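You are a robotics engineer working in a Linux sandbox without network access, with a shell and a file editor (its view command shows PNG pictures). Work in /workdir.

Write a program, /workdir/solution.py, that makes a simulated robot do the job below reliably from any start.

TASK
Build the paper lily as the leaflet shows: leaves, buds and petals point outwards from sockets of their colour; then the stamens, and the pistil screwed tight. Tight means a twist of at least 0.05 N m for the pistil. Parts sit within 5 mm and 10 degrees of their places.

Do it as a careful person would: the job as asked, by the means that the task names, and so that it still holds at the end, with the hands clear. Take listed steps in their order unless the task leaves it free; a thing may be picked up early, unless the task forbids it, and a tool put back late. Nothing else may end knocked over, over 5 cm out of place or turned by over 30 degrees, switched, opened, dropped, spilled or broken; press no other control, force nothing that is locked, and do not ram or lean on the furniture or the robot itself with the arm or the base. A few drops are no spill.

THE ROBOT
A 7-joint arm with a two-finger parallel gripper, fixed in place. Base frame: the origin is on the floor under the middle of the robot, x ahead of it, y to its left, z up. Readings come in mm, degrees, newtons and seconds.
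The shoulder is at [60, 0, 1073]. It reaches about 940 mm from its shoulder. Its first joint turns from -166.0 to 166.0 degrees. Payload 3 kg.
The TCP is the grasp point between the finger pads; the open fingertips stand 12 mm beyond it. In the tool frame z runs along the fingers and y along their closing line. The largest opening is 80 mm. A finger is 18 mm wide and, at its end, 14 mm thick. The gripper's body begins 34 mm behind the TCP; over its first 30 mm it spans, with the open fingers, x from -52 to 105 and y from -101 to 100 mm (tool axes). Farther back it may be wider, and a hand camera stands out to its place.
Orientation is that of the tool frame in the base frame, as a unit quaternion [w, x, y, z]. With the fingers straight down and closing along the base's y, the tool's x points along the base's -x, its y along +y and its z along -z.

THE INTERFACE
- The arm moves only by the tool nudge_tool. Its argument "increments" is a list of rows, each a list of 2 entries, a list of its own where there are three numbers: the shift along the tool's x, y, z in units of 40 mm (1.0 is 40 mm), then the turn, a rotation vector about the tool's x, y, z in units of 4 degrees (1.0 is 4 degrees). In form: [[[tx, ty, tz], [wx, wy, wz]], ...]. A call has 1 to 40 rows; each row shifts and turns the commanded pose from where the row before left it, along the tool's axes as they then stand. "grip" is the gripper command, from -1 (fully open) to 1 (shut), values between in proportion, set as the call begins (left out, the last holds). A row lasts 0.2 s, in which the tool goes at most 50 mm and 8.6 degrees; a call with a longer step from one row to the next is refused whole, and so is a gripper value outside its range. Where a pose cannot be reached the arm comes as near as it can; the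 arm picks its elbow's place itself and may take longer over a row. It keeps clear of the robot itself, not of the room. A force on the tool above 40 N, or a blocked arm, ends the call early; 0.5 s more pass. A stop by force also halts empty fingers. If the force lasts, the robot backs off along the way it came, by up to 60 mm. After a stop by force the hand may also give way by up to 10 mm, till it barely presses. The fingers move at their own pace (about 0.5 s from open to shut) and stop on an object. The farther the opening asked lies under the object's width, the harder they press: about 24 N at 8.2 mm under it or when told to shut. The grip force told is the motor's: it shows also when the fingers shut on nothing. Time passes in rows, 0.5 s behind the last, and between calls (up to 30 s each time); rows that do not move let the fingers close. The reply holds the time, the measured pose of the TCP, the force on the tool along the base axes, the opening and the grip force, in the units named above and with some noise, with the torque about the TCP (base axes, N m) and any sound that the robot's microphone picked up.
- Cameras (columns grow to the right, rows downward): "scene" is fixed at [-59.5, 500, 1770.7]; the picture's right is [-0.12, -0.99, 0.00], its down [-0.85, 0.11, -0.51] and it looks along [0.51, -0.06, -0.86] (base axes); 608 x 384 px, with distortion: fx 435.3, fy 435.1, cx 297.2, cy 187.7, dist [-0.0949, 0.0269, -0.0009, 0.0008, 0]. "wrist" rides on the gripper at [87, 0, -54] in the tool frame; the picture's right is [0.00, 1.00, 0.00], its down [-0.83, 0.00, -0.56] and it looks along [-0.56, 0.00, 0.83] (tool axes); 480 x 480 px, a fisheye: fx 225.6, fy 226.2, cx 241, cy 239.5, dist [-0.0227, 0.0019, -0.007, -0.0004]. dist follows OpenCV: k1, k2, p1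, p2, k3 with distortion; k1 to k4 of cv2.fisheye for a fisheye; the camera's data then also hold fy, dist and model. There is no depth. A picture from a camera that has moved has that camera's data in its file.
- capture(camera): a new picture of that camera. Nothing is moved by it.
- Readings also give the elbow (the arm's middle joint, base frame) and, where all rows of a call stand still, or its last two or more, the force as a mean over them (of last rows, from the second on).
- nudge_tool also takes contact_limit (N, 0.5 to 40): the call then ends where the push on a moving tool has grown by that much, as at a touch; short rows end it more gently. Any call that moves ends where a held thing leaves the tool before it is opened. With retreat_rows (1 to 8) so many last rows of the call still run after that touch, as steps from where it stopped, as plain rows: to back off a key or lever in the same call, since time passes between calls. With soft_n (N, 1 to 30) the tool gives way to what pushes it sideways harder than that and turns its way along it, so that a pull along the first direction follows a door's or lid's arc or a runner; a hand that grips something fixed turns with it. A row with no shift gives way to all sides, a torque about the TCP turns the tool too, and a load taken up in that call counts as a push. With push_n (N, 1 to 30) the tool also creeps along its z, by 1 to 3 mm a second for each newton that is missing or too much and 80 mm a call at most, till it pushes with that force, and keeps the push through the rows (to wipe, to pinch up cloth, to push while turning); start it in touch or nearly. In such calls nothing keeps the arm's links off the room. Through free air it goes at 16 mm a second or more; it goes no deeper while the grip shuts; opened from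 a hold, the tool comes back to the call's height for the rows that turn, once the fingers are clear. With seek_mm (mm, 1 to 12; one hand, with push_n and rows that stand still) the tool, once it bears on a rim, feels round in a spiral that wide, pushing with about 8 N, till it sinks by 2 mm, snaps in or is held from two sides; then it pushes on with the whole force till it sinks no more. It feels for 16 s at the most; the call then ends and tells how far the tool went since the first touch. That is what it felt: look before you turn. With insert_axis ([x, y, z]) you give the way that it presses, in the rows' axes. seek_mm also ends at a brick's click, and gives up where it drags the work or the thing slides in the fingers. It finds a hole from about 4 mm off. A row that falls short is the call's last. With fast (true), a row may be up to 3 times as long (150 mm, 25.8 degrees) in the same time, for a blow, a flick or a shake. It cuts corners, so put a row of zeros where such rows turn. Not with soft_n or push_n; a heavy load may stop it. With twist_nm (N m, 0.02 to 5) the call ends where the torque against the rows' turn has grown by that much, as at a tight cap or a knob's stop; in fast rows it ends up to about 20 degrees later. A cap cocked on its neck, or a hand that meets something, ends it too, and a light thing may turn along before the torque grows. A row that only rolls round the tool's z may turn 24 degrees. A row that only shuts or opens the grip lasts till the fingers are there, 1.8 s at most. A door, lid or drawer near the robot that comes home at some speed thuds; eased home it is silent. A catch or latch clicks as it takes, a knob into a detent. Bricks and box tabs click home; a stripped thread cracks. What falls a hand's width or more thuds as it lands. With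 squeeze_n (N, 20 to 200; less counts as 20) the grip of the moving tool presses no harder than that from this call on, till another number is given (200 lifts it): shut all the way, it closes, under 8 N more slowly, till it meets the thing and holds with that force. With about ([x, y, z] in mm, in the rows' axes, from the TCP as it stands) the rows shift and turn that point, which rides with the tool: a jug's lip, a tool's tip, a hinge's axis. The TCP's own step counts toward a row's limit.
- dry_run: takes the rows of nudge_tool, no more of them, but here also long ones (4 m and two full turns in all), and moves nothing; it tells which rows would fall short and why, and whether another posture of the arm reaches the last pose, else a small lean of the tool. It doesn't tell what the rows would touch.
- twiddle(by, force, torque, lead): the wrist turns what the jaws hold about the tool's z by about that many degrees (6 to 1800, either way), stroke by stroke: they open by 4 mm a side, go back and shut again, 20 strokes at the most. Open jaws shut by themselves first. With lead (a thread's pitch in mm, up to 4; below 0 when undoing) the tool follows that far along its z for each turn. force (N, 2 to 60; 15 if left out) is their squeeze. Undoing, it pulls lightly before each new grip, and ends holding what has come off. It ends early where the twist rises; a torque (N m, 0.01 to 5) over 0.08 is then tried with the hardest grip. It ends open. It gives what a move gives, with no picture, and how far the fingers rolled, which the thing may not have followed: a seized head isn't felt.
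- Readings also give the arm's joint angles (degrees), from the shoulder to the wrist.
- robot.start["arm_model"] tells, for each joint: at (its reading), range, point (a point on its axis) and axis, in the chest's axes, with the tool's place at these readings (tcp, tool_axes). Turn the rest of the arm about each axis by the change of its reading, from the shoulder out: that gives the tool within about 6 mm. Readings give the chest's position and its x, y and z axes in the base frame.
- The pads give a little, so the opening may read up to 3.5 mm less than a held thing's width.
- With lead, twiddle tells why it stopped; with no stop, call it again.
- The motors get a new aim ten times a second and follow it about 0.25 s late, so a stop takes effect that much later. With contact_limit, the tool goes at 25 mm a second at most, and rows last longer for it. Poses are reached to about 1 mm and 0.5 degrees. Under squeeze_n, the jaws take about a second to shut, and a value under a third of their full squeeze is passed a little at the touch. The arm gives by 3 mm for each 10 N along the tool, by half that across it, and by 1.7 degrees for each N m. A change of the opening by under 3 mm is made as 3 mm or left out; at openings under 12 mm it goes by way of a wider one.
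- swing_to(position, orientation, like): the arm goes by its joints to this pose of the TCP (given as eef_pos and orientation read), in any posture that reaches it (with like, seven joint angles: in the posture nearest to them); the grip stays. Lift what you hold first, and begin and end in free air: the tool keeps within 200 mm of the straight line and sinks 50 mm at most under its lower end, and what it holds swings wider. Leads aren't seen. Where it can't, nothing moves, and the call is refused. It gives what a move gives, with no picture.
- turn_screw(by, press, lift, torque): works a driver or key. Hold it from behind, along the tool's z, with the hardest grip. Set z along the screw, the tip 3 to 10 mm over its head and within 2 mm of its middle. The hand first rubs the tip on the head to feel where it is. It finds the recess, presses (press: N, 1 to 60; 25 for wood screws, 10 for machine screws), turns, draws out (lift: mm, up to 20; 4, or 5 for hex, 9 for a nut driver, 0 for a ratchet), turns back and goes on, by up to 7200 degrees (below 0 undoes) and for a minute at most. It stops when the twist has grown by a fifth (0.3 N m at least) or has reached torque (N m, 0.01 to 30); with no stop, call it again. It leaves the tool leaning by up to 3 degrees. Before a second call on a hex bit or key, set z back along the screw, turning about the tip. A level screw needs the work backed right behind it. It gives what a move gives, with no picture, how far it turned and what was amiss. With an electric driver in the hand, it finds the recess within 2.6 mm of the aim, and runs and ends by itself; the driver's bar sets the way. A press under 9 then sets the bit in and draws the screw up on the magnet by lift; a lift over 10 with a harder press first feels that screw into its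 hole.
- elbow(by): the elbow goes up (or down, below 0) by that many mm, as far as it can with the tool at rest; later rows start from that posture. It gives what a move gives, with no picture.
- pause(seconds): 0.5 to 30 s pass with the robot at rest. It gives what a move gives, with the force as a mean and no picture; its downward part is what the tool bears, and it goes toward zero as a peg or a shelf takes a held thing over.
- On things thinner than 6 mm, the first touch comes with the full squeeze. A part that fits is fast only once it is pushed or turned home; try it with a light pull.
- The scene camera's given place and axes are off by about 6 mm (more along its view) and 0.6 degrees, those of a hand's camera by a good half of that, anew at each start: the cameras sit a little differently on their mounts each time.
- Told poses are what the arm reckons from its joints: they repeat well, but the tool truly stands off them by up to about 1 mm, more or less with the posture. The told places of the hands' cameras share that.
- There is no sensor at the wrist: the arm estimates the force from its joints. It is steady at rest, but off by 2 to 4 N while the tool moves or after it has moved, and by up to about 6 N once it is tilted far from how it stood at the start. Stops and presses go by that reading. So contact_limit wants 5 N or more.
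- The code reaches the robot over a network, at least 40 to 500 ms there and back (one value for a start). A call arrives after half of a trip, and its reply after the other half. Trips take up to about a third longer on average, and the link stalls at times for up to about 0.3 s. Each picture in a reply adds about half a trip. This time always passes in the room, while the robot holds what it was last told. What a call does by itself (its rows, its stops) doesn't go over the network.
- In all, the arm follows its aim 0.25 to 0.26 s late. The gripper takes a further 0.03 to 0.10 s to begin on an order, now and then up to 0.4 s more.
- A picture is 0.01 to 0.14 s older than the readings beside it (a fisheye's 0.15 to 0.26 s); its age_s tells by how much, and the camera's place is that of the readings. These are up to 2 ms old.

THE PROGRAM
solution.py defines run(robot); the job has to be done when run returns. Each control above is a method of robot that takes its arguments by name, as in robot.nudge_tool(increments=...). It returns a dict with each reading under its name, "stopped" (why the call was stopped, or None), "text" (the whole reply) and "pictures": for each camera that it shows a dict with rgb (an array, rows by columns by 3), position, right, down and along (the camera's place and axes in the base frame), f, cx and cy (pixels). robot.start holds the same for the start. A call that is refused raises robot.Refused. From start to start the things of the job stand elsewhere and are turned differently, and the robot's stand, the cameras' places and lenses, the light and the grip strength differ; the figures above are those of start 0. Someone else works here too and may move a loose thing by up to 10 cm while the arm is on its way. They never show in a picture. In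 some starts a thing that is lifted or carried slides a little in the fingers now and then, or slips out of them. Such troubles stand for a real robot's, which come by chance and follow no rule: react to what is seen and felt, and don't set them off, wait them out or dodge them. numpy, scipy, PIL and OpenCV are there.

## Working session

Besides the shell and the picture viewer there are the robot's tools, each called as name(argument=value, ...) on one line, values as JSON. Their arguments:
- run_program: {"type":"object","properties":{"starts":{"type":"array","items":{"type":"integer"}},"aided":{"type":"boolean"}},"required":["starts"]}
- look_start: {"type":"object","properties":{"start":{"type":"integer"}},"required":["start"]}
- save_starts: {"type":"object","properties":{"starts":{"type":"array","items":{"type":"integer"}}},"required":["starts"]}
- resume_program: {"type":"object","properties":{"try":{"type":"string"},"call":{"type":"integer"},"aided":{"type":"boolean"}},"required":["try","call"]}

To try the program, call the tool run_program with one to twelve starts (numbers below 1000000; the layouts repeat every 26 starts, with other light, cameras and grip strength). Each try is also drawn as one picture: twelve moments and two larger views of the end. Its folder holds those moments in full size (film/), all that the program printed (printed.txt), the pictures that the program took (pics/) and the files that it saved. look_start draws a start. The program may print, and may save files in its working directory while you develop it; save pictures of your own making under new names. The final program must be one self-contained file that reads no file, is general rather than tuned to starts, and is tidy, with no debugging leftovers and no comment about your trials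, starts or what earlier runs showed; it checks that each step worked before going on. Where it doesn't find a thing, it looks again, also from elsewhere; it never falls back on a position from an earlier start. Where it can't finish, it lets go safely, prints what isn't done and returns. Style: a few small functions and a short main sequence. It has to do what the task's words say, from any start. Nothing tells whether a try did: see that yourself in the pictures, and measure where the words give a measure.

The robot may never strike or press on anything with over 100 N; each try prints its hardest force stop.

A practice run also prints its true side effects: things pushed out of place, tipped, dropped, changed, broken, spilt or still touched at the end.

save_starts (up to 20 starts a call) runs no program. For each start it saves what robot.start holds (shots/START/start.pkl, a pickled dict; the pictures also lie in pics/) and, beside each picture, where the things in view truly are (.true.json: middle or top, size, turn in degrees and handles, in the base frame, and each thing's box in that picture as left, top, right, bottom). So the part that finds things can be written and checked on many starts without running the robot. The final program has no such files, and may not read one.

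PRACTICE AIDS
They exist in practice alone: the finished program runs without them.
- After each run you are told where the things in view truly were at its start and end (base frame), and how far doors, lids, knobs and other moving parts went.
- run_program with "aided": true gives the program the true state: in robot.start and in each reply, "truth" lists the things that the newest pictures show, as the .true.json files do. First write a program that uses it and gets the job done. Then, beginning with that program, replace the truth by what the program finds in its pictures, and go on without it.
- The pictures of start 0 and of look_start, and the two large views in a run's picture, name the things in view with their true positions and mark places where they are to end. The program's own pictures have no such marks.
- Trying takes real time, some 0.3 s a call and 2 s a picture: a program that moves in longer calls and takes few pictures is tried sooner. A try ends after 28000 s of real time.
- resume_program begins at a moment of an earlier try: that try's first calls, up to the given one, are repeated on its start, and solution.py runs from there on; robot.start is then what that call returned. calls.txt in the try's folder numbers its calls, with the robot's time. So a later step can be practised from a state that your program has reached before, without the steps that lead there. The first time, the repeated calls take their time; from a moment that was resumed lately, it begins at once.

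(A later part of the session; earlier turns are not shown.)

```bash
cd /workdir; cat src/p7_job.py; cat src/p6_moves.py
```

```text
# ---------------------------------------------------------------- making room

def clear(arm, scene, taken_up):
    """Sets aside the loose parts that would lie under or close beside what taken_up(shape) stands for."""
    def in_the_way(part):
        if np.linalg.norm(part.middle - scene.stand.pose[:3, 3]) > 280:
            return False
        ghost = thinned(np.vstack([taken_up(part.shape) + 6 * way for way in (X, -X, Y, -Y, -Z)]), 3)
        source = Site(part.shape, part.pose, np.vstack([scene.cloud(part), ghost]), arm.joints)
        return cKDTree(ghost).query(part.skin)[0].min() < 6 or not best_move(source, list(scene.rests(part)), grips(part.shape)).grip
    for _ in range(10):
        part = next(filter(in_the_way, scene.loose), None)
        if part:
            views = inspect(arm, scene, part)
            if in_the_way(part):
                carry(arm, scene, part, views, way_aside(scene, part))


def clear_flower(arm, scene):
    """Makes room for the flower: each part has to be free once those that go on before it are mounted."""
    order = list(SEATS)
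    clear(arm, scene, lambda shape: scene.finished(order[:order.index(shape)]))


def handicap(scene, pose):
    """How awkward the leaves' seats are for the arm with the stand in a pose."""
    furniture = np.vstack([thing.skin for thing in scene.furniture])
    if gap_in_plan(apply(pose, STAND.corners), furniture) < 5:
        return np.inf
    cloud, total = np.vstack([furniture, apply(pose, STAND.skin)]), 0
    for seat in SEATS[LEAF]:
        site = Site(LEAF, pose @ seat, cloud, scene.joints, scene.stand)
        flat = (grip for grip in grips(LEAF) if grip.cost < 1.5 and site.put(grip) < np.inf and site.effort(grip) < 9)
        total += min((site.strain(grip) for grip in flat), default=10)
    return total


def shift_stand(arm, scene, home):
    """Sets the stand a little nearer and turns it a little, if the arm cannot serve all its sockets otherwise."""
    if handicap(scene, scene.stand.pose) < 1:
        return
    inward = -heading(azimuth(home[:3, 3] - SHOULDER))
    goal = min((shift(turn(Z, side)[:3, :3] @ inward * distance) @ home @ turn(Z, angle)
                for distance, side, angle in product((20, 42), (0, 40, -40), (0, 13, -13, 26, -26))),
               key=lambda pose: handicap(scene, pose) + apart(home, pose).sum() / 100)
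    clear(arm, scene, lambda shape: apply(goal, STAND.skin))
    cloud = thinned(scene.cloud(scene.stand), 6)
    pinches = [turn(Z, yaw) @ shift(0, 1.5, 108.5) @ downward(side) for yaw in (0, 120, 240) for side in (0, 180)]
    pinch = next((pinch for pinch in pinches if all(
        slack(pose @ pinch, 62, cloud) > 5 and within_reach(arm, pose @ pinch, cloud)
        for pose in (scene.stand.pose, goal))), None)
    if pinch is None:
        return
    arm.open(62)
    travel(arm, scene, shift(0, 0, 50) @ scene.stand.pose @ pinch)
    if refine(STAND, scene.stand.pose, [arm.look()], (1.5, 1))[1] < 0.3 or arm.glide(
            scene.stand.pose @ pinch, step=4, contact_limit=8):
        raise Trouble("the stand is not under the fingers")
    arm.shut(40)
    arm.glide(shift(0, 0, 4) @ arm.aim, shift(0, 0, 4) @ goal @ pinch, goal @ pinch, step=2, rest=2)
    scene.move_stand(arm.pose @ inverse(pinch))
    arm.open(62)
    arm.go(shift(0, 0, 50) @ arm.aim, step=10)
    locate_stand(arm, scene)


# ---------------------------------------------------------------- the job

def advance(arm, scene, shape):
    """Looks at the handiest part of a shape, and makes the next move with it unless it is in its seat."""
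    if len(scene.spare(shape)) < scene.missing(shape):
        gather(scene, sweep(arm, scene) + look_around(arm, scene, scene.stand.middle), True)
    if not scene.spare(shape):
        raise Trouble(f"no {shape.name} is to be seen")
    part = min(scene.spare(shape), key=lambda part: (
        part.doubt != SOCKETED, len(part.barred) // 3, np.linalg.norm(part.middle - arm.pose[:3, 3])))
    views = inspect(arm, scene, part)
    if scene.sits(part):
        return scene.mount(part)
    seats = scene.seats(part)
    carry(arm, scene, part, views, first_move(scene.source(part), seats, scene.stops(part), part.grips), seats)


def mount_all(arm, scene, shape):
    for _ in range(10 + 5 * len(SEATS[shape])):
        persist(advance, arm, scene, shape)
        if not scene.missing(shape):
            return
    raise Trouble(f"the {shape.name} does not get to its seat")


def tighten(arm, scene):
    """Screws the pistil down till the twist rises, and once more to be sure of it."""
    pistil = scene.mounted[-1]
    inspect(arm, scene, pistil)
    cloud = thinned(scene.cloud(), 6)
    tools = (placed(downward(azimuth(pistil.middle - SHOULDER) + swivel), apply(pistil.pose, 67 * Z))
             for swivel in (0, 45, -45, 90, -90, 180))
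    tool = next((tool for tool in tools if within_reach(arm, tool, cloud)), None)
    if tool is None:
        raise Trouble("the pistil is out of reach")
    arm.open(30)
    travel(arm, scene, shift(0, 0, HOVER) @ tool)
    arm.settle(tool, contact_limit=8)
    stops = 0
    for _ in range(6):
        stops = stops + 1 if "torque" in (arm.call("twiddle", by=720, force=15, torque=0.08, lead=1) or "") else 0
        if stops == 2:
            break
    arm.aim = arm.pose
    arm.open(30)
    arm.go(shift(0, 0, HOVER) @ arm.aim, step=10)
    if stops < 2:
        raise Trouble("the pistil does not get tight")


def free_hand(arm, scene):
    """Gets the hand empty and clear after a step went wrong."""
    if arm.held and arm.opening < 3:
        give_up(arm, scene, grounded(arm.held.shape, arm.pose @ arm.held.pose))
    arm.glide(shift(0, 0, 30) @ arm.aim, step=10)
    if arm.held:
        put(arm, scene, [])


def persist(step, arm, scene, *arguments):
    """Does a step, and starts it anew whenever it goes wrong."""
    for attempt in range(10):
        try:
            if attempt:
                free_hand(arm, scene)
            if attempt and scene.stand:
                locate_stand(arm, scene)
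            return step(arm, scene, *arguments)
        except Trouble as trouble:
            reason = trouble
    raise reason


def run(robot):
    arm = Arm(robot)
    scene = Scene(arm.joints)
    try:
        persist(survey, arm, scene)
        with suppress(Trouble):
            persist(shift_stand, arm, scene, scene.stand.pose)
            persist(clear_flower, arm, scene)
        for shape in SEATS:
            mount_all(arm, scene, shape)
        persist(tighten, arm, scene)
    except Trouble as trouble:
        left = [f"{scene.missing(shape)} x {shape.name}" for shape in SEATS if scene.missing(shape)]
        print(f"Stopped: {trouble}. Not done: {', '.join(left + ['tightening the pistil'])}.")
    with suppress(Trouble):
        free_hand(arm, scene)


# ---------------------------------------------------------------- getting about

def raised(tool, height):
    """A tool pose at another height, drawn in or pushed out as far as the arm's reach asks for."""
    tool = shift(0, 0, height - tool[2, 3]) @ tool
    outward = heading(azimuth(tool[:3, 3] - SHOULDER))
    while tool[2, 3] > 950 and stretch(tool) > 705:
        tool = shift(-5 * outward) @ tool
    while stretch(tool) < 255:
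        tool = shift(5 * outward) @ tool
    return tool


def crossing(arm, goal, height):
    """Tool poses across the table at a height, turning as the joints do, and the joint angles on the way."""
    start, end = raised(arm.aim, height), raised(goal, height)
    here, there = arm.joints.solve(start, arm.angles), arm.joints.solve(end, arm.joints.solve(goal))
    if here is None or there is None:
        return [], []
    count = int(max(apart(start, end)[0] / 40, abs(there - here).max() / 7)) + 2
    angles = np.linspace(here, there, count)
    arc = np.linspace(*((radius(pose[:3, 3]), azimuth(pose[:3, 3] - SHOULDER)) for pose in (start, end)), count)
    poses = [placed(pose, (*SHOULDER[:2], height) + reach * heading(side))
             for pose, (reach, side) in zip(arm.joints.forward(angles)[0], arc)]
    return [start, *poses[1:-1], end], angles


def swing_over(arm, goal):
    """Changes the arm's posture high over the table; by way of a plain one, if it cannot be done at once."""
    above, angles = raised(goal, 1100), arm.joints.solve(goal)
    if angles is None:
        raise Trouble("the place is out of reach")
    arm.glide(raised(arm.aim, max(arm.aim[2, 3], 950)), raised(arm.aim, 1100))
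    try:
        arm.swing(above, angles)
    except Trouble:
        side = azimuth(arm.aim[:3, 3] - SHOULDER)
        plain = placed(downward(side), SHOULDER + 500 * heading(side) + 30 * Z)
        arm.swing(plain, arm.joints.solve(plain))
        arm.swing(above, angles)


def travel(arm, scene, goal):
    """Moves the hand up, across and down to a pose, keeping as low as there is room."""
    cloud = thinned(scene.cloud(), 8)
    obstacles = cKDTree(cloud)

    def clear(tool, angles):
        load = apply(tool @ arm.held.pose, arm.held.shape.corners) if arm.held else tool[None, :3, 3]
        return (slack(tool, arm.opening, cloud) >= 15 and forearm_clear(arm.joints, angles, cloud, 0)
                and load[:, 2].min() > TABLE + 15 and obstacles.query(load)[0].min() > 18)
    for height in np.arange(max(arm.aim[2, 3], goal[2, 3]), 1200, 25):
        path, angles = crossing(arm, goal, height)
        if path and all(map(clear, path, angles)):
            rise = path[:1] if height > arm.aim[2, 3] + 1 else []
            arrived = not arm.glide(*rise, *path[1:]) and abs(arm.angles - angles[-1]).max() < 60
            break
    else:
        arrived = False
    if not arrived or arm.joints.solve(goal, arm.angles) is None:
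        swing_over(arm, goal)
        arm.go(raised(goal, min(height, 1100)), step=30)
    if apart(arm.aim, goal)[0] > 1:
        arm.go(goal, step=30)


def within_reach(arm, tool, cloud):
    angles = arm.joints.solve(tool, margin=5) if 270 < stretch(tool) < 712 else None
    return angles is not None and forearm_clear(arm.joints, angles, cloud)


def look_at(arm, scene, spot, side, offset):
    """A view of a spot from above, with the camera off it by an offset and on about the given side of the hand."""
    cloud = thinned(scene.cloud(), 8)
    offset = offset - np.clip(radius(spot + offset) - 860, 0, 150) * heading(azimuth(spot - SHOULDER))
    for height, swivel, lean in product(range(160, 440, 40), (0, 40, -40, 90, -90, 180), (15, 30, 0, 45)):
        tool = downward(side + swivel, lean)
        tool = placed(tool, spot + offset + height * Z - tool[:3, :3] @ arm.camera.mount[:3, 3])
        if stretch(tool) < 700 and slack(tool, arm.opening, cloud, 25) >= 25 and within_reach(arm, tool, cloud):
            travel(arm, scene, tool)
            return arm.look()
    raise Trouble("no place to look from")


def look_around(arm, scene, spot):
    """Views of a spot from four sides."""
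    sides = azimuth(spot - SHOULDER) + np.array([-20, -100, -180, -265])
    return [look_at(arm, scene, spot + 90 * Z, side, 75 * heading(side)) for side in sides]


def sweep(arm, scene):
    """Views of the whole table."""
    views = []
    for reach, side in CHANCE.uniform(-1, 1, 2) * (20, 6) + (
            (510, 100), (510, 73), (510, 45), (510, 17), (510, -10), (710, -8), (710, 18), (710, 45), (710, 72), (710, 98)):
        travel(arm, scene, placed(downward(side - 8, 25), SHOULDER + reach * heading(side) - 13 * Z))
        views.append(arm.look())
    return views


# ---------------------------------------------------------------- keeping track of things

def gather(scene, views, area):
    """Adds the parts within an area that are not accounted for."""
    leaflet = scene.furniture[0]
    for view in views:
        view.blot(view.visible, [EASEL.skin], leaflet.pose)
        for thing in (scene.stand, *scene.loose, *scene.mounted):
            coloured = [piece for piece, colour in zip(thing.shape.pieces, thing.shape.colours) if colour != "stone"]
            view.blot(view.unexplained, coloured, thing.pose)
    area = area & footprint(FLOOR_PLAN[scene.top], 30) & ~footprint(leaflet.skin, 5)
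    levels = [(shape, area, MARKS[shape][3]) for shape in MARKS]
    if scene.mounted:  # a part may have fallen on the flower
        levels += [(shape, area & footprint(scene.stand.middle[None], 150), range(35, 180, 15)) for shape in MARKS]
    for shape, region, heights in levels:
        if count := scene.missing(shape) - len(scene.spare(shape)):
            known = [part for part in scene.things() if part.shape is shape]
            scene.loose += find_parts(shape, count, views, region, heights, known)


def survey(arm, scene):
    """Finds everything on the table, and how the camera sits on the hand."""
    views = sweep(arm, scene)
    calibrate(arm.camera, views)
    scene.top, leaflet, boards = find_furniture(views)
    scene.furniture, scene.loose = [leaflet, *boards], []
    scene.stand = Thing(STAND, find_stand(STAND, views, scene.top & ~footprint(leaflet.skin, 5))[0])
    gather(scene, views, True)
    scene.furniture += [holder for board in boards for holder in find_holders(views, board)]
    calibrate(arm.camera, locate_stand(arm, scene), scene.stand)


def locate_stand(arm, scene):
    """Measures the stand from four sides, and follows it if it has moved. Returns the views."""
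    for _ in range(3):
        spot = scene.stand.pose[:3, 3]
        views = look_around(arm, scene, spot)
        pose, quality = track(scene.flower(), scene.stand.pose, views, (2, 2, 0.3, 0.03, 0.03, 2))
        if quality < 0.5:
            pose, quality = max((pose, quality), find_stand(scene.flower(), views, footprint(spot[None], 160)),
                                key=lambda fit: fit[1])
        if quality > 0.3:
            scene.move_stand(pose)
            if np.linalg.norm(pose[:3, 3] - spot) < 15:
                return views
    raise Trouble("the stand is not to be seen")


def settled(shape, pose):
    """A pose with the peg's end on the table or on a board, if it is nearly there; or a lying pistil's, unrolled."""
    if shape is PISTIL and tilt(pose) > 30:
        return pose @ turn(Z, azimuth(pose[2]) + 90)
    height = apply(pose, PEG[0])[:, 2].min() - TABLE
    return shift(0, 0, round(height, -1) - height) @ pose if shape in RESTING and height < 15 and tilt(pose) < 90 else pose


def inspect(arm, scene, part):
    """Measures a loose part from close by and returns the views. If it is not there, it is sought nearby."""
    side = azimuth(part.middle - SHOULDER)
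    views = [look_at(arm, scene, part.middle, side, offset * heading(side + 90)) for offset in (-55, 55)]
    scene.follow(views, part.middle)
    views = [view.behind([scene.stand, *scene.mounted], part.skin[:, 2].max()) for view in views]
    pose, quality = track(part.shape, part.pose, views, part.doubt)
    quality -= absurdity(part.shape, pose)
    if quality < 0.8:
        found = search(part.shape, apply(pose, MARKS[part.shape][0]), views)
< truncated lines 326-343 >
...  (12, 8, 5, 3, 2, 1.5), held=True) for angle, slide in product(range(-88, 89, 8), (0, 4))]
    pose, quality = max(fits, key=lambda fit: fit[1])
    return pose, quality - 0.15


def see_held(arm, least=0.3):
    """Measures how the part sits in the fingers, if it shows well enough. Returns the view past it, and how well."""
    view, part = arm.look(), arm.held
    pose, doubt = arm.grasp, np.repeat([0.6, 2.0], 3)
    if arm.opening < 8.6 and abs(pose[1, 1]) > 0.7:  # a collar that is pressed flat can only move along the pads
        pose = twisted(pose, np.r_[-pose[1, 3] * Y, np.degrees(np.cross(pose[:3, 1], Y)) * np.sign(pose[1, 1])])
        doubt[[1, 3, 5]] /= 5
    found, quality = track(part.shape, pose, [view], doubt, held=True)
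    if quality < 0.3:
        found, quality = find_swung(part.shape, pose, view)
    if quality > least:
        part.pose = found
        if (apart(pose, found) > (1.5, 4)).any():
            arm.grasp = found
    return view.behind([Thing(part.shape, view.tool @ part.pose)]), quality


# ---------------------------------------------------------------- handling parts

def pick(arm, scene, part, grip, views):
    """Brings the fingers round a part, and takes it."""
    arm.open(grip.opening)
    travel(arm, scene, part.pose @ grip.tool @ shift(0, 0, -HOVER))
    view = arm.look().behind([scene.stand, *scene.mounted], part.skin[:, 2].max())
    pose, quality = refine(part.shape, part.pose, [view], (2, 4))
    if quality < 0.3 or np.linalg.norm(apply(pose - part.pose, part.shape.middle)) > 7:
        raise Trouble(f"the {part.shape.name} is not under the fingers")
    part.pose = refine(part.shape, part.pose, views + [view], part.doubt, (4, 3, 2, 1.5))[0]
    arm.settle(part.pose @ grip.tool @ shift(0, 0, -14))
    arm.glide(part.pose @ grip.tool, step=3, contact_limit=8)
    part.doubt = LYING
    if apart(arm.pose, part.pose @ grip.tool)[0] > 3:
        raise Trouble(f"the fingers meet something on the way to the {part.shape.name}")
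    take_hold(arm, scene, part, grip, view)


def take_hold(arm, scene, part, grip, before):
    """Shuts the fingers on a part, lifts it and looks at how it sits."""
    arm.shut(20 if part.shape in (BUD, STAMENS) else 25)
    if abs(arm.opening - grip.width) > 4:
        arm.open(grip.opening + 4)
        raise Trouble(f"the fingers missed the {part.shape.name}")
    scene.loose.remove(part)
    arm.held, place, plugged = part, part.pose, part.plugged
    arm.grasp = part.pose = inverse(arm.pose) @ place
    if plugged:  # a peg that leans in its socket would jam
        peg = place @ shift(-8 * Z)
        arm.go(placed(turn(Z, azimuth(peg[:3, 0])), peg[:3, 3]) @ inverse(peg) @ arm.aim, step=1.5, rest=1)
    arm.go(shift(0, 0, 20) @ arm.aim, step=3 if plugged else 5)
    arm.go(shift(0, 0, 20) @ arm.aim, step=15)
    after, quality = see_held(arm)
    if plugged and place[2, 3] < TABLE + 30 and not board_stayed(scene, before, after):
        arm.glide(shift(0, 0, -40) @ arm.aim, step=2)
        let_go(arm, scene, place)
        raise Trouble(f"the {part.shape.name} sticks in its holder")
    if quality < 0.3:
        raise Trouble(f"the {part.shape.name} sits badly in the fingers")
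    arm.grasp = part.pose


def board_stayed(scene, before, after):
    """Whether the board under the hand shows in its place in the second of two views, too."""
    board = min(scene.boards, key=lambda board: apart(board.pose, after.tool)[0])
    first, second = (refine(BOARD, board.pose, [view], FLAT)[1] for view in (before, after))
    return second > 0.35 * first


def held_grip(arm):
    return Grip(inverse(arm.held.pose), arm.opening + 0.5, 0)


def give_up(arm, scene, pose):
    """Counts the held part as loose again, in the pose in which it is expected to end."""
    part, arm.held = arm.held, None
    part.pose = pose
    scene.loose.append(part)
    return part


def let_go(arm, scene, pose):
    """Opens the fingers a little and backs away along them."""
    give_up(arm, scene, pose)
    arm.open(max(arm.opening + RELEASE + 0.5, 13))
    arm.go(arm.aim @ shift(0, 0, -HOVER), step=8)


def check_holder(arm, scene, site):
    """Measures the holder of a site from above, and forgets it if it does not show as an empty one."""
    holder, spot = site.socket, site.pose[:3, 3]
    view = look_at(arm, scene, spot, azimuth(spot - SHOULDER), 0 * Z)
    pose, quality = refine(HOLDER, holder.pose, [view], (3, 3, 0.1, 0.01, 0.01, 0.01), (5, 3, 2, 1.5))
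    if quality < 0.18:
        scene.furniture.remove(holder)
        raise Trouble("the holder is not where it was")
    holder.pose = pose


def aim_at(arm, scene, site, lead):
    """Brings the held part over its socket and measures both there.

    Returns where the part has to go, and how well it has to show for a fit to be trusted next to the socket.
    """
    base, pose = site.socket, site.socket.pose
    travel(arm, scene, shift(0, 0, lead + 60) @ pose @ site.seat @ held_grip(arm).tool)
    view, quality = see_held(arm)
    least = max(0.7 * quality, 0.3)
    if quality < 0.3:
        raise Trouble(f"the {site.shape.name} sits badly in the fingers")
    if base is scene.stand:
        pose, quality = track(scene.flower(), pose, [view], (1, 1, 0.2, 0.02, 0.02, 1))
        if quality < 0.3:
            raise Trouble("the stand is not where it was")
    arm.settle(shift(0, 0, lead + 12) @ pose @ site.seat @ held_grip(arm).tool)
    views = [view.behind(scene.mounted) for view in (view, see_held(arm, least)[0])]
    pose = refine(base.shape, pose, views, (1, 1, 0.4, 0.02, 0.02, 0.7), (4, 3, 2, 1.5))[0]
    if base is scene.stand:
        scene.move_stand(shift(0, 0, base.pose[2, 3] - pose[2, 3]) @ pose)
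    return pose @ site.seat, least


def insert(arm, scene, site):
    """Lowers the held part into a socket or on to the stud, and lets it go if it went in.

    The rim slopes, so the height at which a try is stopped tells how far off the middle it was.
    A part that is hidden down there is lifted and looked at, and put back the same way if it was in.
    """
    lead = LEADS.get(site.shape, 11)
    seat, least = aim_at(arm, scene, site, lead)
    grasp, width, entered, soft = arm.held.pose, arm.opening, False, site.shape is BUD and arm.opening > 9
    spots = np.mgrid[-4:4.1:0.25, -4:4.1:0.25].reshape(2, -1).T
    sight = unit(apply(inverse(grasp), LENS))[:2]  # the camera tells least about what is off along its view
    astray = spots - (1.0 * (site.shape is LEAF and site.socket is scene.stand), 0)
    odds = np.exp(-(astray ** 2).sum(1) / 3 + (astray @ sight) ** 2 / 5)

    def inside(offset):
        return offset[2] < lead - 3.7 and np.linalg.norm(offset[:2]) < 3.5 and abs(arm.opening - width) < 1
    for _ in range(9):
        grip, spot = held_grip(arm), spots[odds.argmax()]
        if site.gap(grip) == np.inf or apart(grasp, arm.held.pose)[1] > 10:
            break
        tool, last = seat @ shift(spot, 0) @ grip.tool, np.clip(3, site.gap(grip) - 1.5, site.gap(grip) + 1.5)
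        arm.settle(shift(0, 0, lead + 3) @ tool, contact_limit=14)
        arm.glide(shift(0, 0, max(last, lead - 6.5)) @ tool, step=1, contact_limit=6.5 if soft else 9, rest=1)
        low, seen = inverse(seat) @ arm.pose, see_held(arm, least)[1] > least or entered
        if seen and inside(offset := apply(low, arm.held.pose[:3, 3])):
            arm.glide(shift(0, 0, last - offset[2]) @ arm.aim, step=1.5, contact_limit=6, rest=1)
            arm.held.doubt = SOCKETED
            return let_go(arm, scene, seat)
        arm.go(shift(0, 0, 15) @ arm.aim, step=4)
        seat, least = aim_at(arm, scene, site, lead)
        offset = apply(low, arm.held.pose[:3, 3])
        if not (entered := inside(offset) and not seen):
            miss = abs(spots - (spot + offset[:2]) / 2).max(1)
            odds *= (miss > 0.8) * (0.1 + np.exp(-0.5 * (lead - 3.3 + np.minimum(miss, 3.6) - offset[2]) ** 2))
    arm.go(shift(0, 0, 50) @ arm.aim, step=8)


def lay(arm, scene, site):
    """Sets the held part on the table."""
    travel(arm, scene, shift(0, 0, 40) @ site.pose @ held_grip(arm).tool)
    see_held(arm)
    tool = shift(0, 0, min(site.gap(held_grip(arm)), 25)) @ site.pose @ held_grip(arm).tool
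    arm.settle(shift(0, 0, 4) @ tool)
    arm.glide(shift(0, 0, -0.5) @ tool, step=1.5, contact_limit=8, rest=1)
    let_go(arm, scene, site.end.pose)


def put(arm, scene, sites):
    """Puts the held part at the first of some sites that takes it, or else at the best place on the table."""
    def cost(site):
        return site.put(grip) + site.effort(grip) if site.put(grip) < np.inf else np.inf

    def rests():
        part = Thing(arm.held.shape, placed(downward(0) @ arm.held.pose, arm.pose[:3, 3]))
        yield from sorted(scene.rests(part), key=cost)
    grip = held_grip(arm)
    for site in chain(sites, rests()):
        if cost(site) < np.inf:
            (insert if site.socket else lay)(arm, scene, site)
            if not arm.held:
                return
            grip = held_grip(arm)
    raise Trouble(f"there is no place for the {arm.held.shape.name}")


def way_aside(scene, part):
    """The best move of a part to a roomy place on the table."""
    return best_move(scene.source(part), list(scene.rests(part)), part.grips)


def awkwardness(scene, part, pose):
    """How poorly a part would lie in a pose: hard to grip, far off, hemmed in, or near the table's edge."""
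    site, middle = Site(part.shape, pose, scene.cloud(part), scene.joints), apply(pose, part.shape.middle)
    grip = min([20] + [grip.cost + site.take(grip) for grip in grips(part.shape) if grip.cost < 15])
    inland = ndimage.distance_transform_edt(scene.top)[cell_of(middle)] * CELL
    return (grip + max(radius(pose[:3, 3]) - 750, 0) / 8 + max(radius(middle) - 750, 0) / 20 + max(50 - inland, 0) / 3
            - min(gap_in_plan(site.others[site.others[:, 2] > site.skin[:, 2].min() + 3], site.skin), 30) / 4)


def swings(scene, part):
    """The free ways to swing a lying part round, best first: the point it turns on, the one to push, and the angle."""
    cloud, skin, root = scene.cloud(part), thinned(part.skin, 3), part.pose[:3, 3]
    spans = np.linalg.norm(skin - root, axis=1)
    belly, tip = skin[np.where(spans > 25, skin[:, 2], np.inf).argmin()], skin[spans.argmax()]
    levers = [(belly, root), (root, belly)] + [(belly, tip)] * int(np.linalg.norm(tip - belly) > 35)
    obstacles = cKDTree(cloud[cloud[:, 2] > skin[:, 2].min() + 3])

    def room(pivot, angle):
        return obstacles.query(apply(pivoted(pivot, Z, angle), skin), distance_upper_bound=5)[0].min()
    free = [(pivot, end, side * angle) for (pivot, end), side, angle in product(levers, (1, -1), (20, 35, 60, 90, 120))
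            if min(room(pivot, side * step) for step in range(5, angle + 1, 5)) > min(room(pivot, 0), 4) - 2]
    return sorted(free, key=lambda way: awkwardness(scene, part, pivoted(way[0], Z, way[2]) @ part.pose)
                  + abs(way[2]) / 40 + CHANCE.uniform(0, 2))


def stroke(arm, scene, part, swing, pusher, opening):
    """The tool's way for a swing, or None. The pusher, given as points in the tool frame, keeps low down."""
    (pivot, end, angle), cloud, skin = swing, thinned(scene.cloud(part), 3), part.skin
    trees, point = {False: cKDTree(cloud), True: cKDTree(skin)}, pusher[pusher[:, 2] > pusher[:, 2].max() - 1].mean(0)

    def free(tool, of_part=False):
        return (trees[of_part].query(apply(tool, pusher), distance_upper_bound=3)[0].min() > 1.5 + of_part
                and slack(tool, opening, skin if of_part else cloud, 0) >= 0)
    leans = (0, 20, 35, 46) if opening else (0, 15)  # leaning fingers would sweep the whole part along
    for share, lean, swivel, height in product((0.92, 0.75), leans, (0, 30, -30, 60, -60, 90, -90), (2, 7, 12)):
        spot = pivot + share * (end - pivot)
        tool = downward(azimuth(spot - SHOULDER) + swivel, lean)
        tool = placed(tool, np.r_[(spot - apply(tool, point))[:2], TABLE + height - apply(tool, pusher)[:, 2].min()])
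        arc = [shift(apply(pivoted(pivot, Z, step * np.sign(angle)), spot) - spot) @ tool for step in range(-70, 130, 5)]
        first = next((index for index in range(14, -1, -1) if free(arc[index], True)), 14)
        path = arc[first:first + abs(angle) // 5 + 2]
        if first < 14 and all(stretch(tool) < 708 and free(tool) for tool in path) and all(
                free(shift(0, 0, 30) @ tool) and within_reach(arm, tool, cloud) for tool in (path[0], path[-1])):
            return path
    return None


def push(arm, scene, part, swing, path):
    """Swings a part by a gentle stroke."""
    travel(arm, scene, shift(0, 0, 35) @ path[0])
    arm.settle(shift(0, 0, 20) @ path[0])
    arm.glide(path[0], step=3, contact_limit=6)
    arm.glide(*path[1:], step=4, contact_limit=10)
    arm.glide(shift(path[-2][:3, 3] - path[-1][:3, 3]) @ arm.aim, shift(0, 0, 35) @ arm.aim, step=8)
    part.pose = pivoted(swing[0], Z, swing[2]) @ part.pose


def rake(arm, scene, part, swing, pistil):
    """Swings a part that is too far off for the fingers with the foot of the pistil."""
    views, move = inspect(arm, scene, pistil), way_aside(scene, pistil)
    if not move.grip:
        return coax(arm, scene, pistil)
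    pick(arm, scene, pistil, move.grip, views)
    if path := stroke(arm, scene, part, swing, pistil.skin, arm.opening):
        push(arm, scene, part, swing, path)
    put(arm, scene, [move.target])


def coax(arm, scene, part):
    """Frees a part that no grip fits: takes a neighbour away, or swings the part so that it lies more handily."""
    for other in scene.loose:
        if other is not part and gap_in_plan(other.skin, part.skin) < 15 and way_aside(scene, other).grip:
            views = inspect(arm, scene, other)
            if (move := way_aside(scene, other)).grip:
                return carry(arm, scene, other, views, move)
    for swing in swings(scene, part) if not part.plugged else ():
        if path := stroke(arm, scene, part, swing, FINGERTIPS.skin, 0):
            arm.open(0)
            push(arm, scene, part, swing, path)
            return arm.open(30)
        for pistil in scene.spare(PISTIL) if part.shape is not PISTIL else ():
            if stroke(arm, scene, part, swing, apply(inverse(grips(PISTIL)[0].tool), PISTIL.skin), 16):
                return rake(arm, scene, part, swing, pistil)
    raise Trouble(f"the {part.shape.name} lies where the hand cannot get at it")


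def carry(arm, scene, part, views, move, seats=()):
    """Makes a planned move with a part. Without a plan, or after three failures, the part is coaxed instead."""
    part.barred.append(move.grip)
    if not move.grip or len(part.barred) % 4 == 0:
        return coax(arm, scene, part)
    if move.target.socket in scene.furniture:
        check_holder(arm, scene, move.target)
    pick(arm, scene, part, move.grip, views)
    put(arm, scene, [move.target, *seats])
    part.barred.clear()
```

```bash
cd /workdir; sed -n 160,192p src/p6_moves.py; cat src/p5_scene.py; cat src/p3_arm.py; ./mk
```

```text
    """Measures a loose part from close by and returns the views. If it is not there, it is sought nearby."""
    side = azimuth(part.middle - SHOULDER)
    views = [look_at(arm, scene, part.middle, side, offset * heading(side + 90)) for offset in (-55, 55)]
    scene.follow(views, part.middle)
    views = [view.behind([scene.stand, *scene.mounted], part.skin[:, 2].max()) for view in views]
    pose, quality = track(part.shape, part.pose, views, part.doubt)
    quality -= absurdity(part.shape, pose)
    if quality < 0.8:
        found = search(part.shape, apply(pose, MARKS[part.shape][0]), views)
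        pose, quality = found if found[1] > quality + 0.1 else (pose, quality)
    if quality > 0.4:
        part.pose = settled(part.shape, pose)
        return views
    seek(arm, scene, part)
    raise Trouble(f"the {part.shape.name} is not where it was")


def seek(arm, scene, part):
    """Forgets a part, and looks for what lies about its last place."""
    scene.loose.remove(part)
    gather(scene, look_around(arm, scene, part.middle), footprint(part.middle[None], 170))


def find_swung(shape, pose, view):
    """The pose of a held part that has swung or slid far between the pads, and by how much it fits."""
    fits = [refine(shape, shift(0, 0, slide) @ pivoted(7 * Z, Y, angle) @ pose, [view], (3, 0.6, 3, 2, 5, 2),
                   (12, 8, 5, 3, 2, 1.5), held=True) for angle, slide in product(range(-88, 89, 8), (0, 4))]
    pose, quality = max(fits, key=lambda fit: fit[1])
    return pose, quality - 0.15


def see_held(arm, least=0.3):
    """Measures how the part sits in the fingers, if it shows well enough. Returns the view past it, and how well."""


# ---------------------------------------------------------------- what is known of the table

class Scene:
    def __init__(self, joints):
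        self.joints, self.top, self.stand = joints, None, None
        self.furniture, self.loose, self.mounted = [], [], []

    @property
    def boards(self):
        return [thing for thing in self.furniture if thing.shape is BOARD]

    def things(self, *without):
        every = [self.stand, *self.furniture, *self.loose, *self.mounted]
        return [thing for thing in every if thing and thing not in without]

    def cloud(self, *without):
        return np.vstack([np.zeros(3)] + [thing.skin for thing in self.things(*without)])

    def missing(self, shape):
        return len(SEATS[shape]) - sum(part.shape is shape for part in self.mounted)

    def spare(self, shape):
        return [part for part in self.loose if part.shape is shape]

    def flower(self):
        """The stand and what is mounted on it, as one shape."""
        groups = [(colour, [apply(inverse(self.stand.pose) @ thing.pose, piece) for piece in pieces])
                  for thing in (self.stand, *self.mounted) for colour, pieces in thing.shape.layers]
        return Shape("flower", *sorted(groups, key=lambda group: np.vstack(group[1])[:, 2].mean()))

    def move_stand(self, pose):
        change = pose @ inverse(self.stand.pose)
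        for thing in (self.stand, *self.mounted):
            thing.pose = change @ thing.pose

    def follow(self, views, spot):
        """Measures the stand and the boards anew if they are next to a spot; what is on them goes along."""
        if np.linalg.norm((spot - self.stand.middle)[:2]) < 130:
            pose, quality = track(self.flower(), self.stand.pose, views, (2, 2, 0.1, 0.02, 0.02, 2))
            self.move_stand(pose if quality > 0.45 else self.stand.pose)
        for board in self.boards:
            if gap_in_plan(spot[None], board.skin) < 90:
                pose, quality = track(BOARD, board.pose, views, FLAT)
                change = pose @ inverse(board.pose) if quality > 0.4 else np.eye(4)
                for thing in [thing for thing in self.furniture if (abs(apply(inverse(board.pose), thing.middle)) < 110).all()]:
                    thing.pose = change @ thing.pose

    def places(self, shape):
        """The free poses on the stand that are meant for a shape."""
        yaws = range(0, 360, 60) if shape in (STAMENS, PISTIL) else [0]
        poses = [self.stand.pose @ seat @ turn(Z, yaw) for seat in SEATS[shape] for yaw in yaws]
        return [pose for pose in poses if all(apart(pose, part.pose)[0] > 7 for part in self.mounted)]

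    def finished(self, shapes):
        """The surface of the parts of some shapes, as they will sit on the stand."""
        return np.vstack([np.zeros(3)] + [apply(self.stand.pose @ seat, shape.skin)
                                          for shape in shapes for seat in SEATS[shape]])

    def sits(self, part):
        """Whether a part is in one of its places."""
        if part.shape in (STAMENS, PISTIL):
            return tilt(part.pose) < 8 and apart(part.pose, self.places(part.shape)[0])[0] < 4.5
        return any((apart(part.pose, pose) < (3.5, 8.5)).all() for pose in self.places(part.shape))

    def mount(self, part):
        place = min(self.places(part.shape), key=lambda pose: apart(part.pose, pose)[0])
        part.pose = placed(part.pose, place[:3, 3])
        self.loose.remove(part)
        self.mounted.append(part)

    def source(self, part):
        return Site(part.shape, part.pose, self.cloud(part), self.joints)

    def seats(self, part, shape=None):
        """The sites on the stand that are meant for a part, or for parts of another shape."""
        cloud = self.cloud(part)
        return [Site(part.shape, pose, cloud, self.joints, self.stand) for pose in self.places(shape or part.shape)]

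    def holders(self, part):
        """The sites in the empty holders on the boards."""
        cloud = self.cloud(part)
        others = cKDTree(self.cloud(part, *self.furniture[1:]))
        for holder, yaw in product(self.furniture, range(0, 360, 90)):
            pose = holder.pose @ turn(Z, yaw)
            if holder.shape is HOLDER and others.query(apply(pose, part.shape.corners))[0].min() > 12:
                yield Site(part.shape, pose, cloud, self.joints, holder, 0.5 + apart(pose, part.pose)[0] / 500)

    def spots(self, cloud):
        """A few roomy places on the table, within easy reach and away from the flower."""
        free = self.top & (np.linalg.norm((FLOOR_PLAN - self.stand.pose[:3, 3])[..., :2], axis=-1) > 190)
        free[cell_of(cloud)] = False
        merit = np.minimum(ndimage.distance_transform_edt(free) * CELL, 90) - 0.3 * np.maximum(
            abs(radius(FLOOR_PLAN) - 560) - 90, 0) - 200 * ~footprint(FLOOR_PLAN[self.top], -90)
        for _ in range(3):
            spot = FLOOR_PLAN[peak(merit)]
            merit[footprint(spot[None], 80)] = -np.inf
            yield spot

    def rests(self, part):
        """Sites on the table for a part: as it lies best, just as it is, or on its tip so that it falls upright."""
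        shape, cloud = part.shape, self.cloud(part)
        plan, places = cKDTree(cloud[:, :2]), list(product(self.spots(cloud), CHANCE.uniform(0, 60) + np.r_[:360:60]))

        def sites(attitude, cost):
            poses = (grounded(shape, shift(spot) @ turn(Z, yaw) @ attitude @ shift(-shape.middle)) for spot, yaw in places)
            return [Site(shape, pose, cloud, self.joints, cost=cost + apart(pose, part.pose)[0] / 1000)
                    for pose in poses if plan.query(apply(pose, shape.corners)[:, :2])[0].min() > 12]
        yield from (upright := sites(turn(Y, RESTING[shape]), 1) if shape in RESTING else [])
        yield from (site for attitude in STEADY.get(shape, ()) for site in sites(attitude, 2))
        yield from sites(turn(Z, -azimuth(part.pose[:3, 0])) @ placed(part.pose, 0 * Z), 4 if shape in RESTING else 15)
        tip = shape.corners[shape.corners[:, 0].argmax()]
        for angle, site in product((40, 62), upright):
            pose = grounded(shape, site.pose @ pivoted(tip, Y, angle))
            yield Site(shape, pose, cloud, self.joints, cost=site.cost + 4 + angle / 20, end=site)

    def stops(self, part):
        """Sites where a part can be put down for a new grip. A bud stands up only in the socket of a petal."""
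        if part.shape is BUD:
            yield from self.seats(part, RED) + self.seats(part, PINK)
        if part.shape in RESTING:
            yield from self.holders(part)
            upright = turn(Z, azimuth(part.pose[:3, 0])) @ turn(Y, RESTING[part.shape])
            pose, cloud = grounded(part.shape, placed(upright, part.pose[:3, 3])), self.cloud(part)
            corners = apply(pose, part.shape.corners)
            if gap_in_plan(corners, cloud) > 8 and footprint(FLOOR_PLAN[self.top], -25)[cell_of(corners)].all():
                yield Site(part.shape, pose, cloud, self.joints, cost=0.5)
        yield from self.rests(part)

# ---------------------------------------------------------------- the arm

class Joints:
    """The arm's kinematics, to tell beforehand what it can reach and how it gets there."""

    def __init__(self, start):
        model, chest = start["arm_model"], np.array(start["chest position"])
        self.zero = np.array(model["at"])
        self.low, self.high = np.array(model["range"], float).T
        self.low[3] = 28  # the elbow never locks straight
        self.points = model["point"] + chest
        self.axes = np.array([unit(axis) for axis in model["axis"]])
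        self.tool = shift(model["tcp"] + chest)
        self.tool[:3, :3] = np.transpose(model["tool_axes"])

    def forward(self, angles):
        """Tool poses, joint positions and joint axes for rows of joint angles."""
        poses = np.tile(np.eye(4), (len(angles), 1, 1))
        points, axes = [], []
        for point, axis, angle in zip(self.points, self.axes, np.radians(angles - self.zero).T):
            points.append(poses[:, :3, :3] @ point + poses[:, :3, 3])
            axes.append(poses[:, :3, :3] @ axis)
            cross, angle = np.cross(np.eye(3), axis), angle[:, None, None]
            spin = np.eye(3) + np.sin(angle) * cross + (1 - np.cos(angle)) * cross @ cross
            poses[:, :3, :3] = poses[:, :3, :3] @ spin
            poses[:, :3, 3] = points[-1] - poses[:, :3, :3] @ point
        return poses @ self.tool, np.stack(points, 1), np.stack(axes, 1)

    def solve(self, goal, near=None, margin=2):
        """Joint angles for a tool pose, close to the given ones if any and a margin off their limits, or None."""
        if stretch(goal) > 720:
            return None
        side = azimuth(goal[:3, 3] - SHOULDER)
        seeds = [[side, 25, 0, 100, wrist, 60, roll] for wrist in (-50, 0, 50) for roll in (-170, -45, 80)]
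        angles = np.array(seeds if near is None else [near], float)
        free = np.ones(angles.shape)
        for step in range(45):
            poses, points, axes = self.forward(angles)
            spin = Rotation.from_matrix(goal[:3, :3] @ poses[:, :3, :3].transpose(0, 2, 1))
            error = np.hstack([(goal[:3, 3] - poses[:, :3, 3]) / 300, spin.as_rotvec()])[..., None]
            good = np.linalg.norm(error, axis=(1, 2)) < 0.003
            if good.any() and (step >= 20 or near is not None):
                angles = angles[good]
                return angles[np.argmin(abs(angles[:, 2]) + 0.3 * abs(angles[:, 4]) + 0.1 * abs(angles[:, 6] + 45))]
            slopes = np.concatenate([np.cross(axes, poses[:, None, :3, 3] - points) / 300, axes], 2) * free[..., None]
            back = slopes @ np.linalg.inv(slopes.transpose(0, 2, 1) @ slopes + 1e-3 * np.eye(6))
            relax = -np.radians(angles * np.eye(7)[2])[..., None] * (0.2 if step < 15 and near is None else 0)
            change = np.degrees(back @ (error - slopes.transpose(0, 2, 1) @ relax) + relax)[..., 0]
            wanted = angles + change / np.maximum(1, abs(change).max(1, keepdims=True) / 25)
            angles = np.clip(wanted, self.low + margin, self.high - margin)
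            free = np.where(angles == wanted, 1, 0.2)
        return None


def stretch(tool):
    """The least distance from the shoulder to the wrist for a tool pose; the arm spans 719 mm."""
    shoulder = apply(inverse(tool), SHOULDER) + 210 * Z
    return np.hypot(np.hypot(*shoulder[:2]) - 88, shoulder[2])


class Arm:
    """The robot's controls in terms of poses."""
    STILL = [[0, 0, 0], [0, 0, 0]]

    def __init__(self, robot):
        self.robot, self.reading = robot, robot.start
        self.joints = Joints(robot.start)
        self.camera = Camera(robot.start["pictures"]["wrist"], self.pose)
        self.aim = self.pose
        self.held = None  # a part, with its pose in the tool frame
        self.grasp = None  # that pose as it was measured after the part last moved in the fingers

    @property
    def pose(self):
        pose = shift(self.reading["eef_pos"])
        pose[:3, :3] = Rotation.from_quat(np.roll(self.reading["orientation"], -1)).as_matrix()
        return pose

    @property
    def angles(self):
        return np.array(self.reading["joint angles"])

    @property
    def opening(self):
        return self.reading["opening"]

    def call(self, control, **arguments):
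        try:
            self.reading = getattr(self.robot, control)(**arguments)
        except self.robot.Refused as refusal:
            raise Trouble(str(refusal)) from None
        if self.reading["stopped"]:
            self.aim = self.pose
        if self.held and self.opening < 3:
            raise Trouble(f"the {self.held.shape.name} slipped out of the fingers")
        return self.reading["stopped"]

    def glide(self, *goals, step=45.0, rest=0, **options):
        """Moves the tool along straight lines. Returns why it stopped short, or None."""
        rows = []
        for start, goal in zip((self.aim, *goals), goals):
            twist, (distance, angle) = difference(start, goal), apart(start, goal)
            count = int(max(distance / step, angle / min(8, step))) + 1
            for row in range(count):
                axes = twisted(start, twist * row / count)[:3, :3]
                rows.append([(twist[:3] @ axes / count / 40).tolist(), (twist[3:] @ axes / count / 4).tolist()])
        rows += [self.STILL] * rest
        for first in range(0, len(rows), 40):
            self.aim = goal
            if stopped := self.call("nudge_tool", increments=rows[first:first + 40], **options):
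                if "row's line" in stopped:
                    self.aim = twisted(start, twist * (difference(start, self.pose)[:3] @ twist[:3]) / distance ** 2)
                return stopped
            if "out of reach" in self.reading["text"]:
                self.aim = self.pose
                break
        if (apart(self.pose, goal) > (3, 2)).any():  # the arm may still be on its way
            self.call("nudge_tool", increments=[self.STILL] * 4)
        return "the arm fell short" if (apart(self.pose, goal) > (6, 4)).any() else None

    def go(self, *goals, **options):
        """A glide through free air, which has to arrive."""
        if stopped := self.glide(*goals, **options):
            raise Trouble(stopped)

    def settle(self, goal, **options):
        """Moves to a pose and takes out most of what the arm falls short by."""
        self.go(goal, step=10, rest=2, **options)
        for _ in range(2):
            error = difference(self.pose, goal)
            if apart(self.pose, goal).max() > 0.55:
                self.aim = twisted(goal, -0.75 * error)
                self.go(goal, rest=2, **options)

    def swing(self, goal, angles):
        orientation = np.roll(Rotation.from_matrix(goal[:3, :3]).as_quat(), 1)
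        if stopped := self.call("swing_to", position=goal[:3, 3].tolist(), orientation=orientation.tolist(),
                                like=angles.tolist()):
            raise Trouble(stopped)
        self.aim = goal

    def open(self, width):
        self.call("nudge_tool", increments=[self.STILL] * 2, grip=1 - min(width, 80) / 40)

    def shut(self, force):
        self.call("nudge_tool", increments=[self.STILL] * 2, grip=1, squeeze_n=force)

    def look(self):
        self.call("nudge_tool", increments=[self.STILL])
        return View(self.camera, self.robot.capture(camera="wrist")["pictures"]["wrist"]["rgb"], self.pose, self.opening)
1923 solution.py
```

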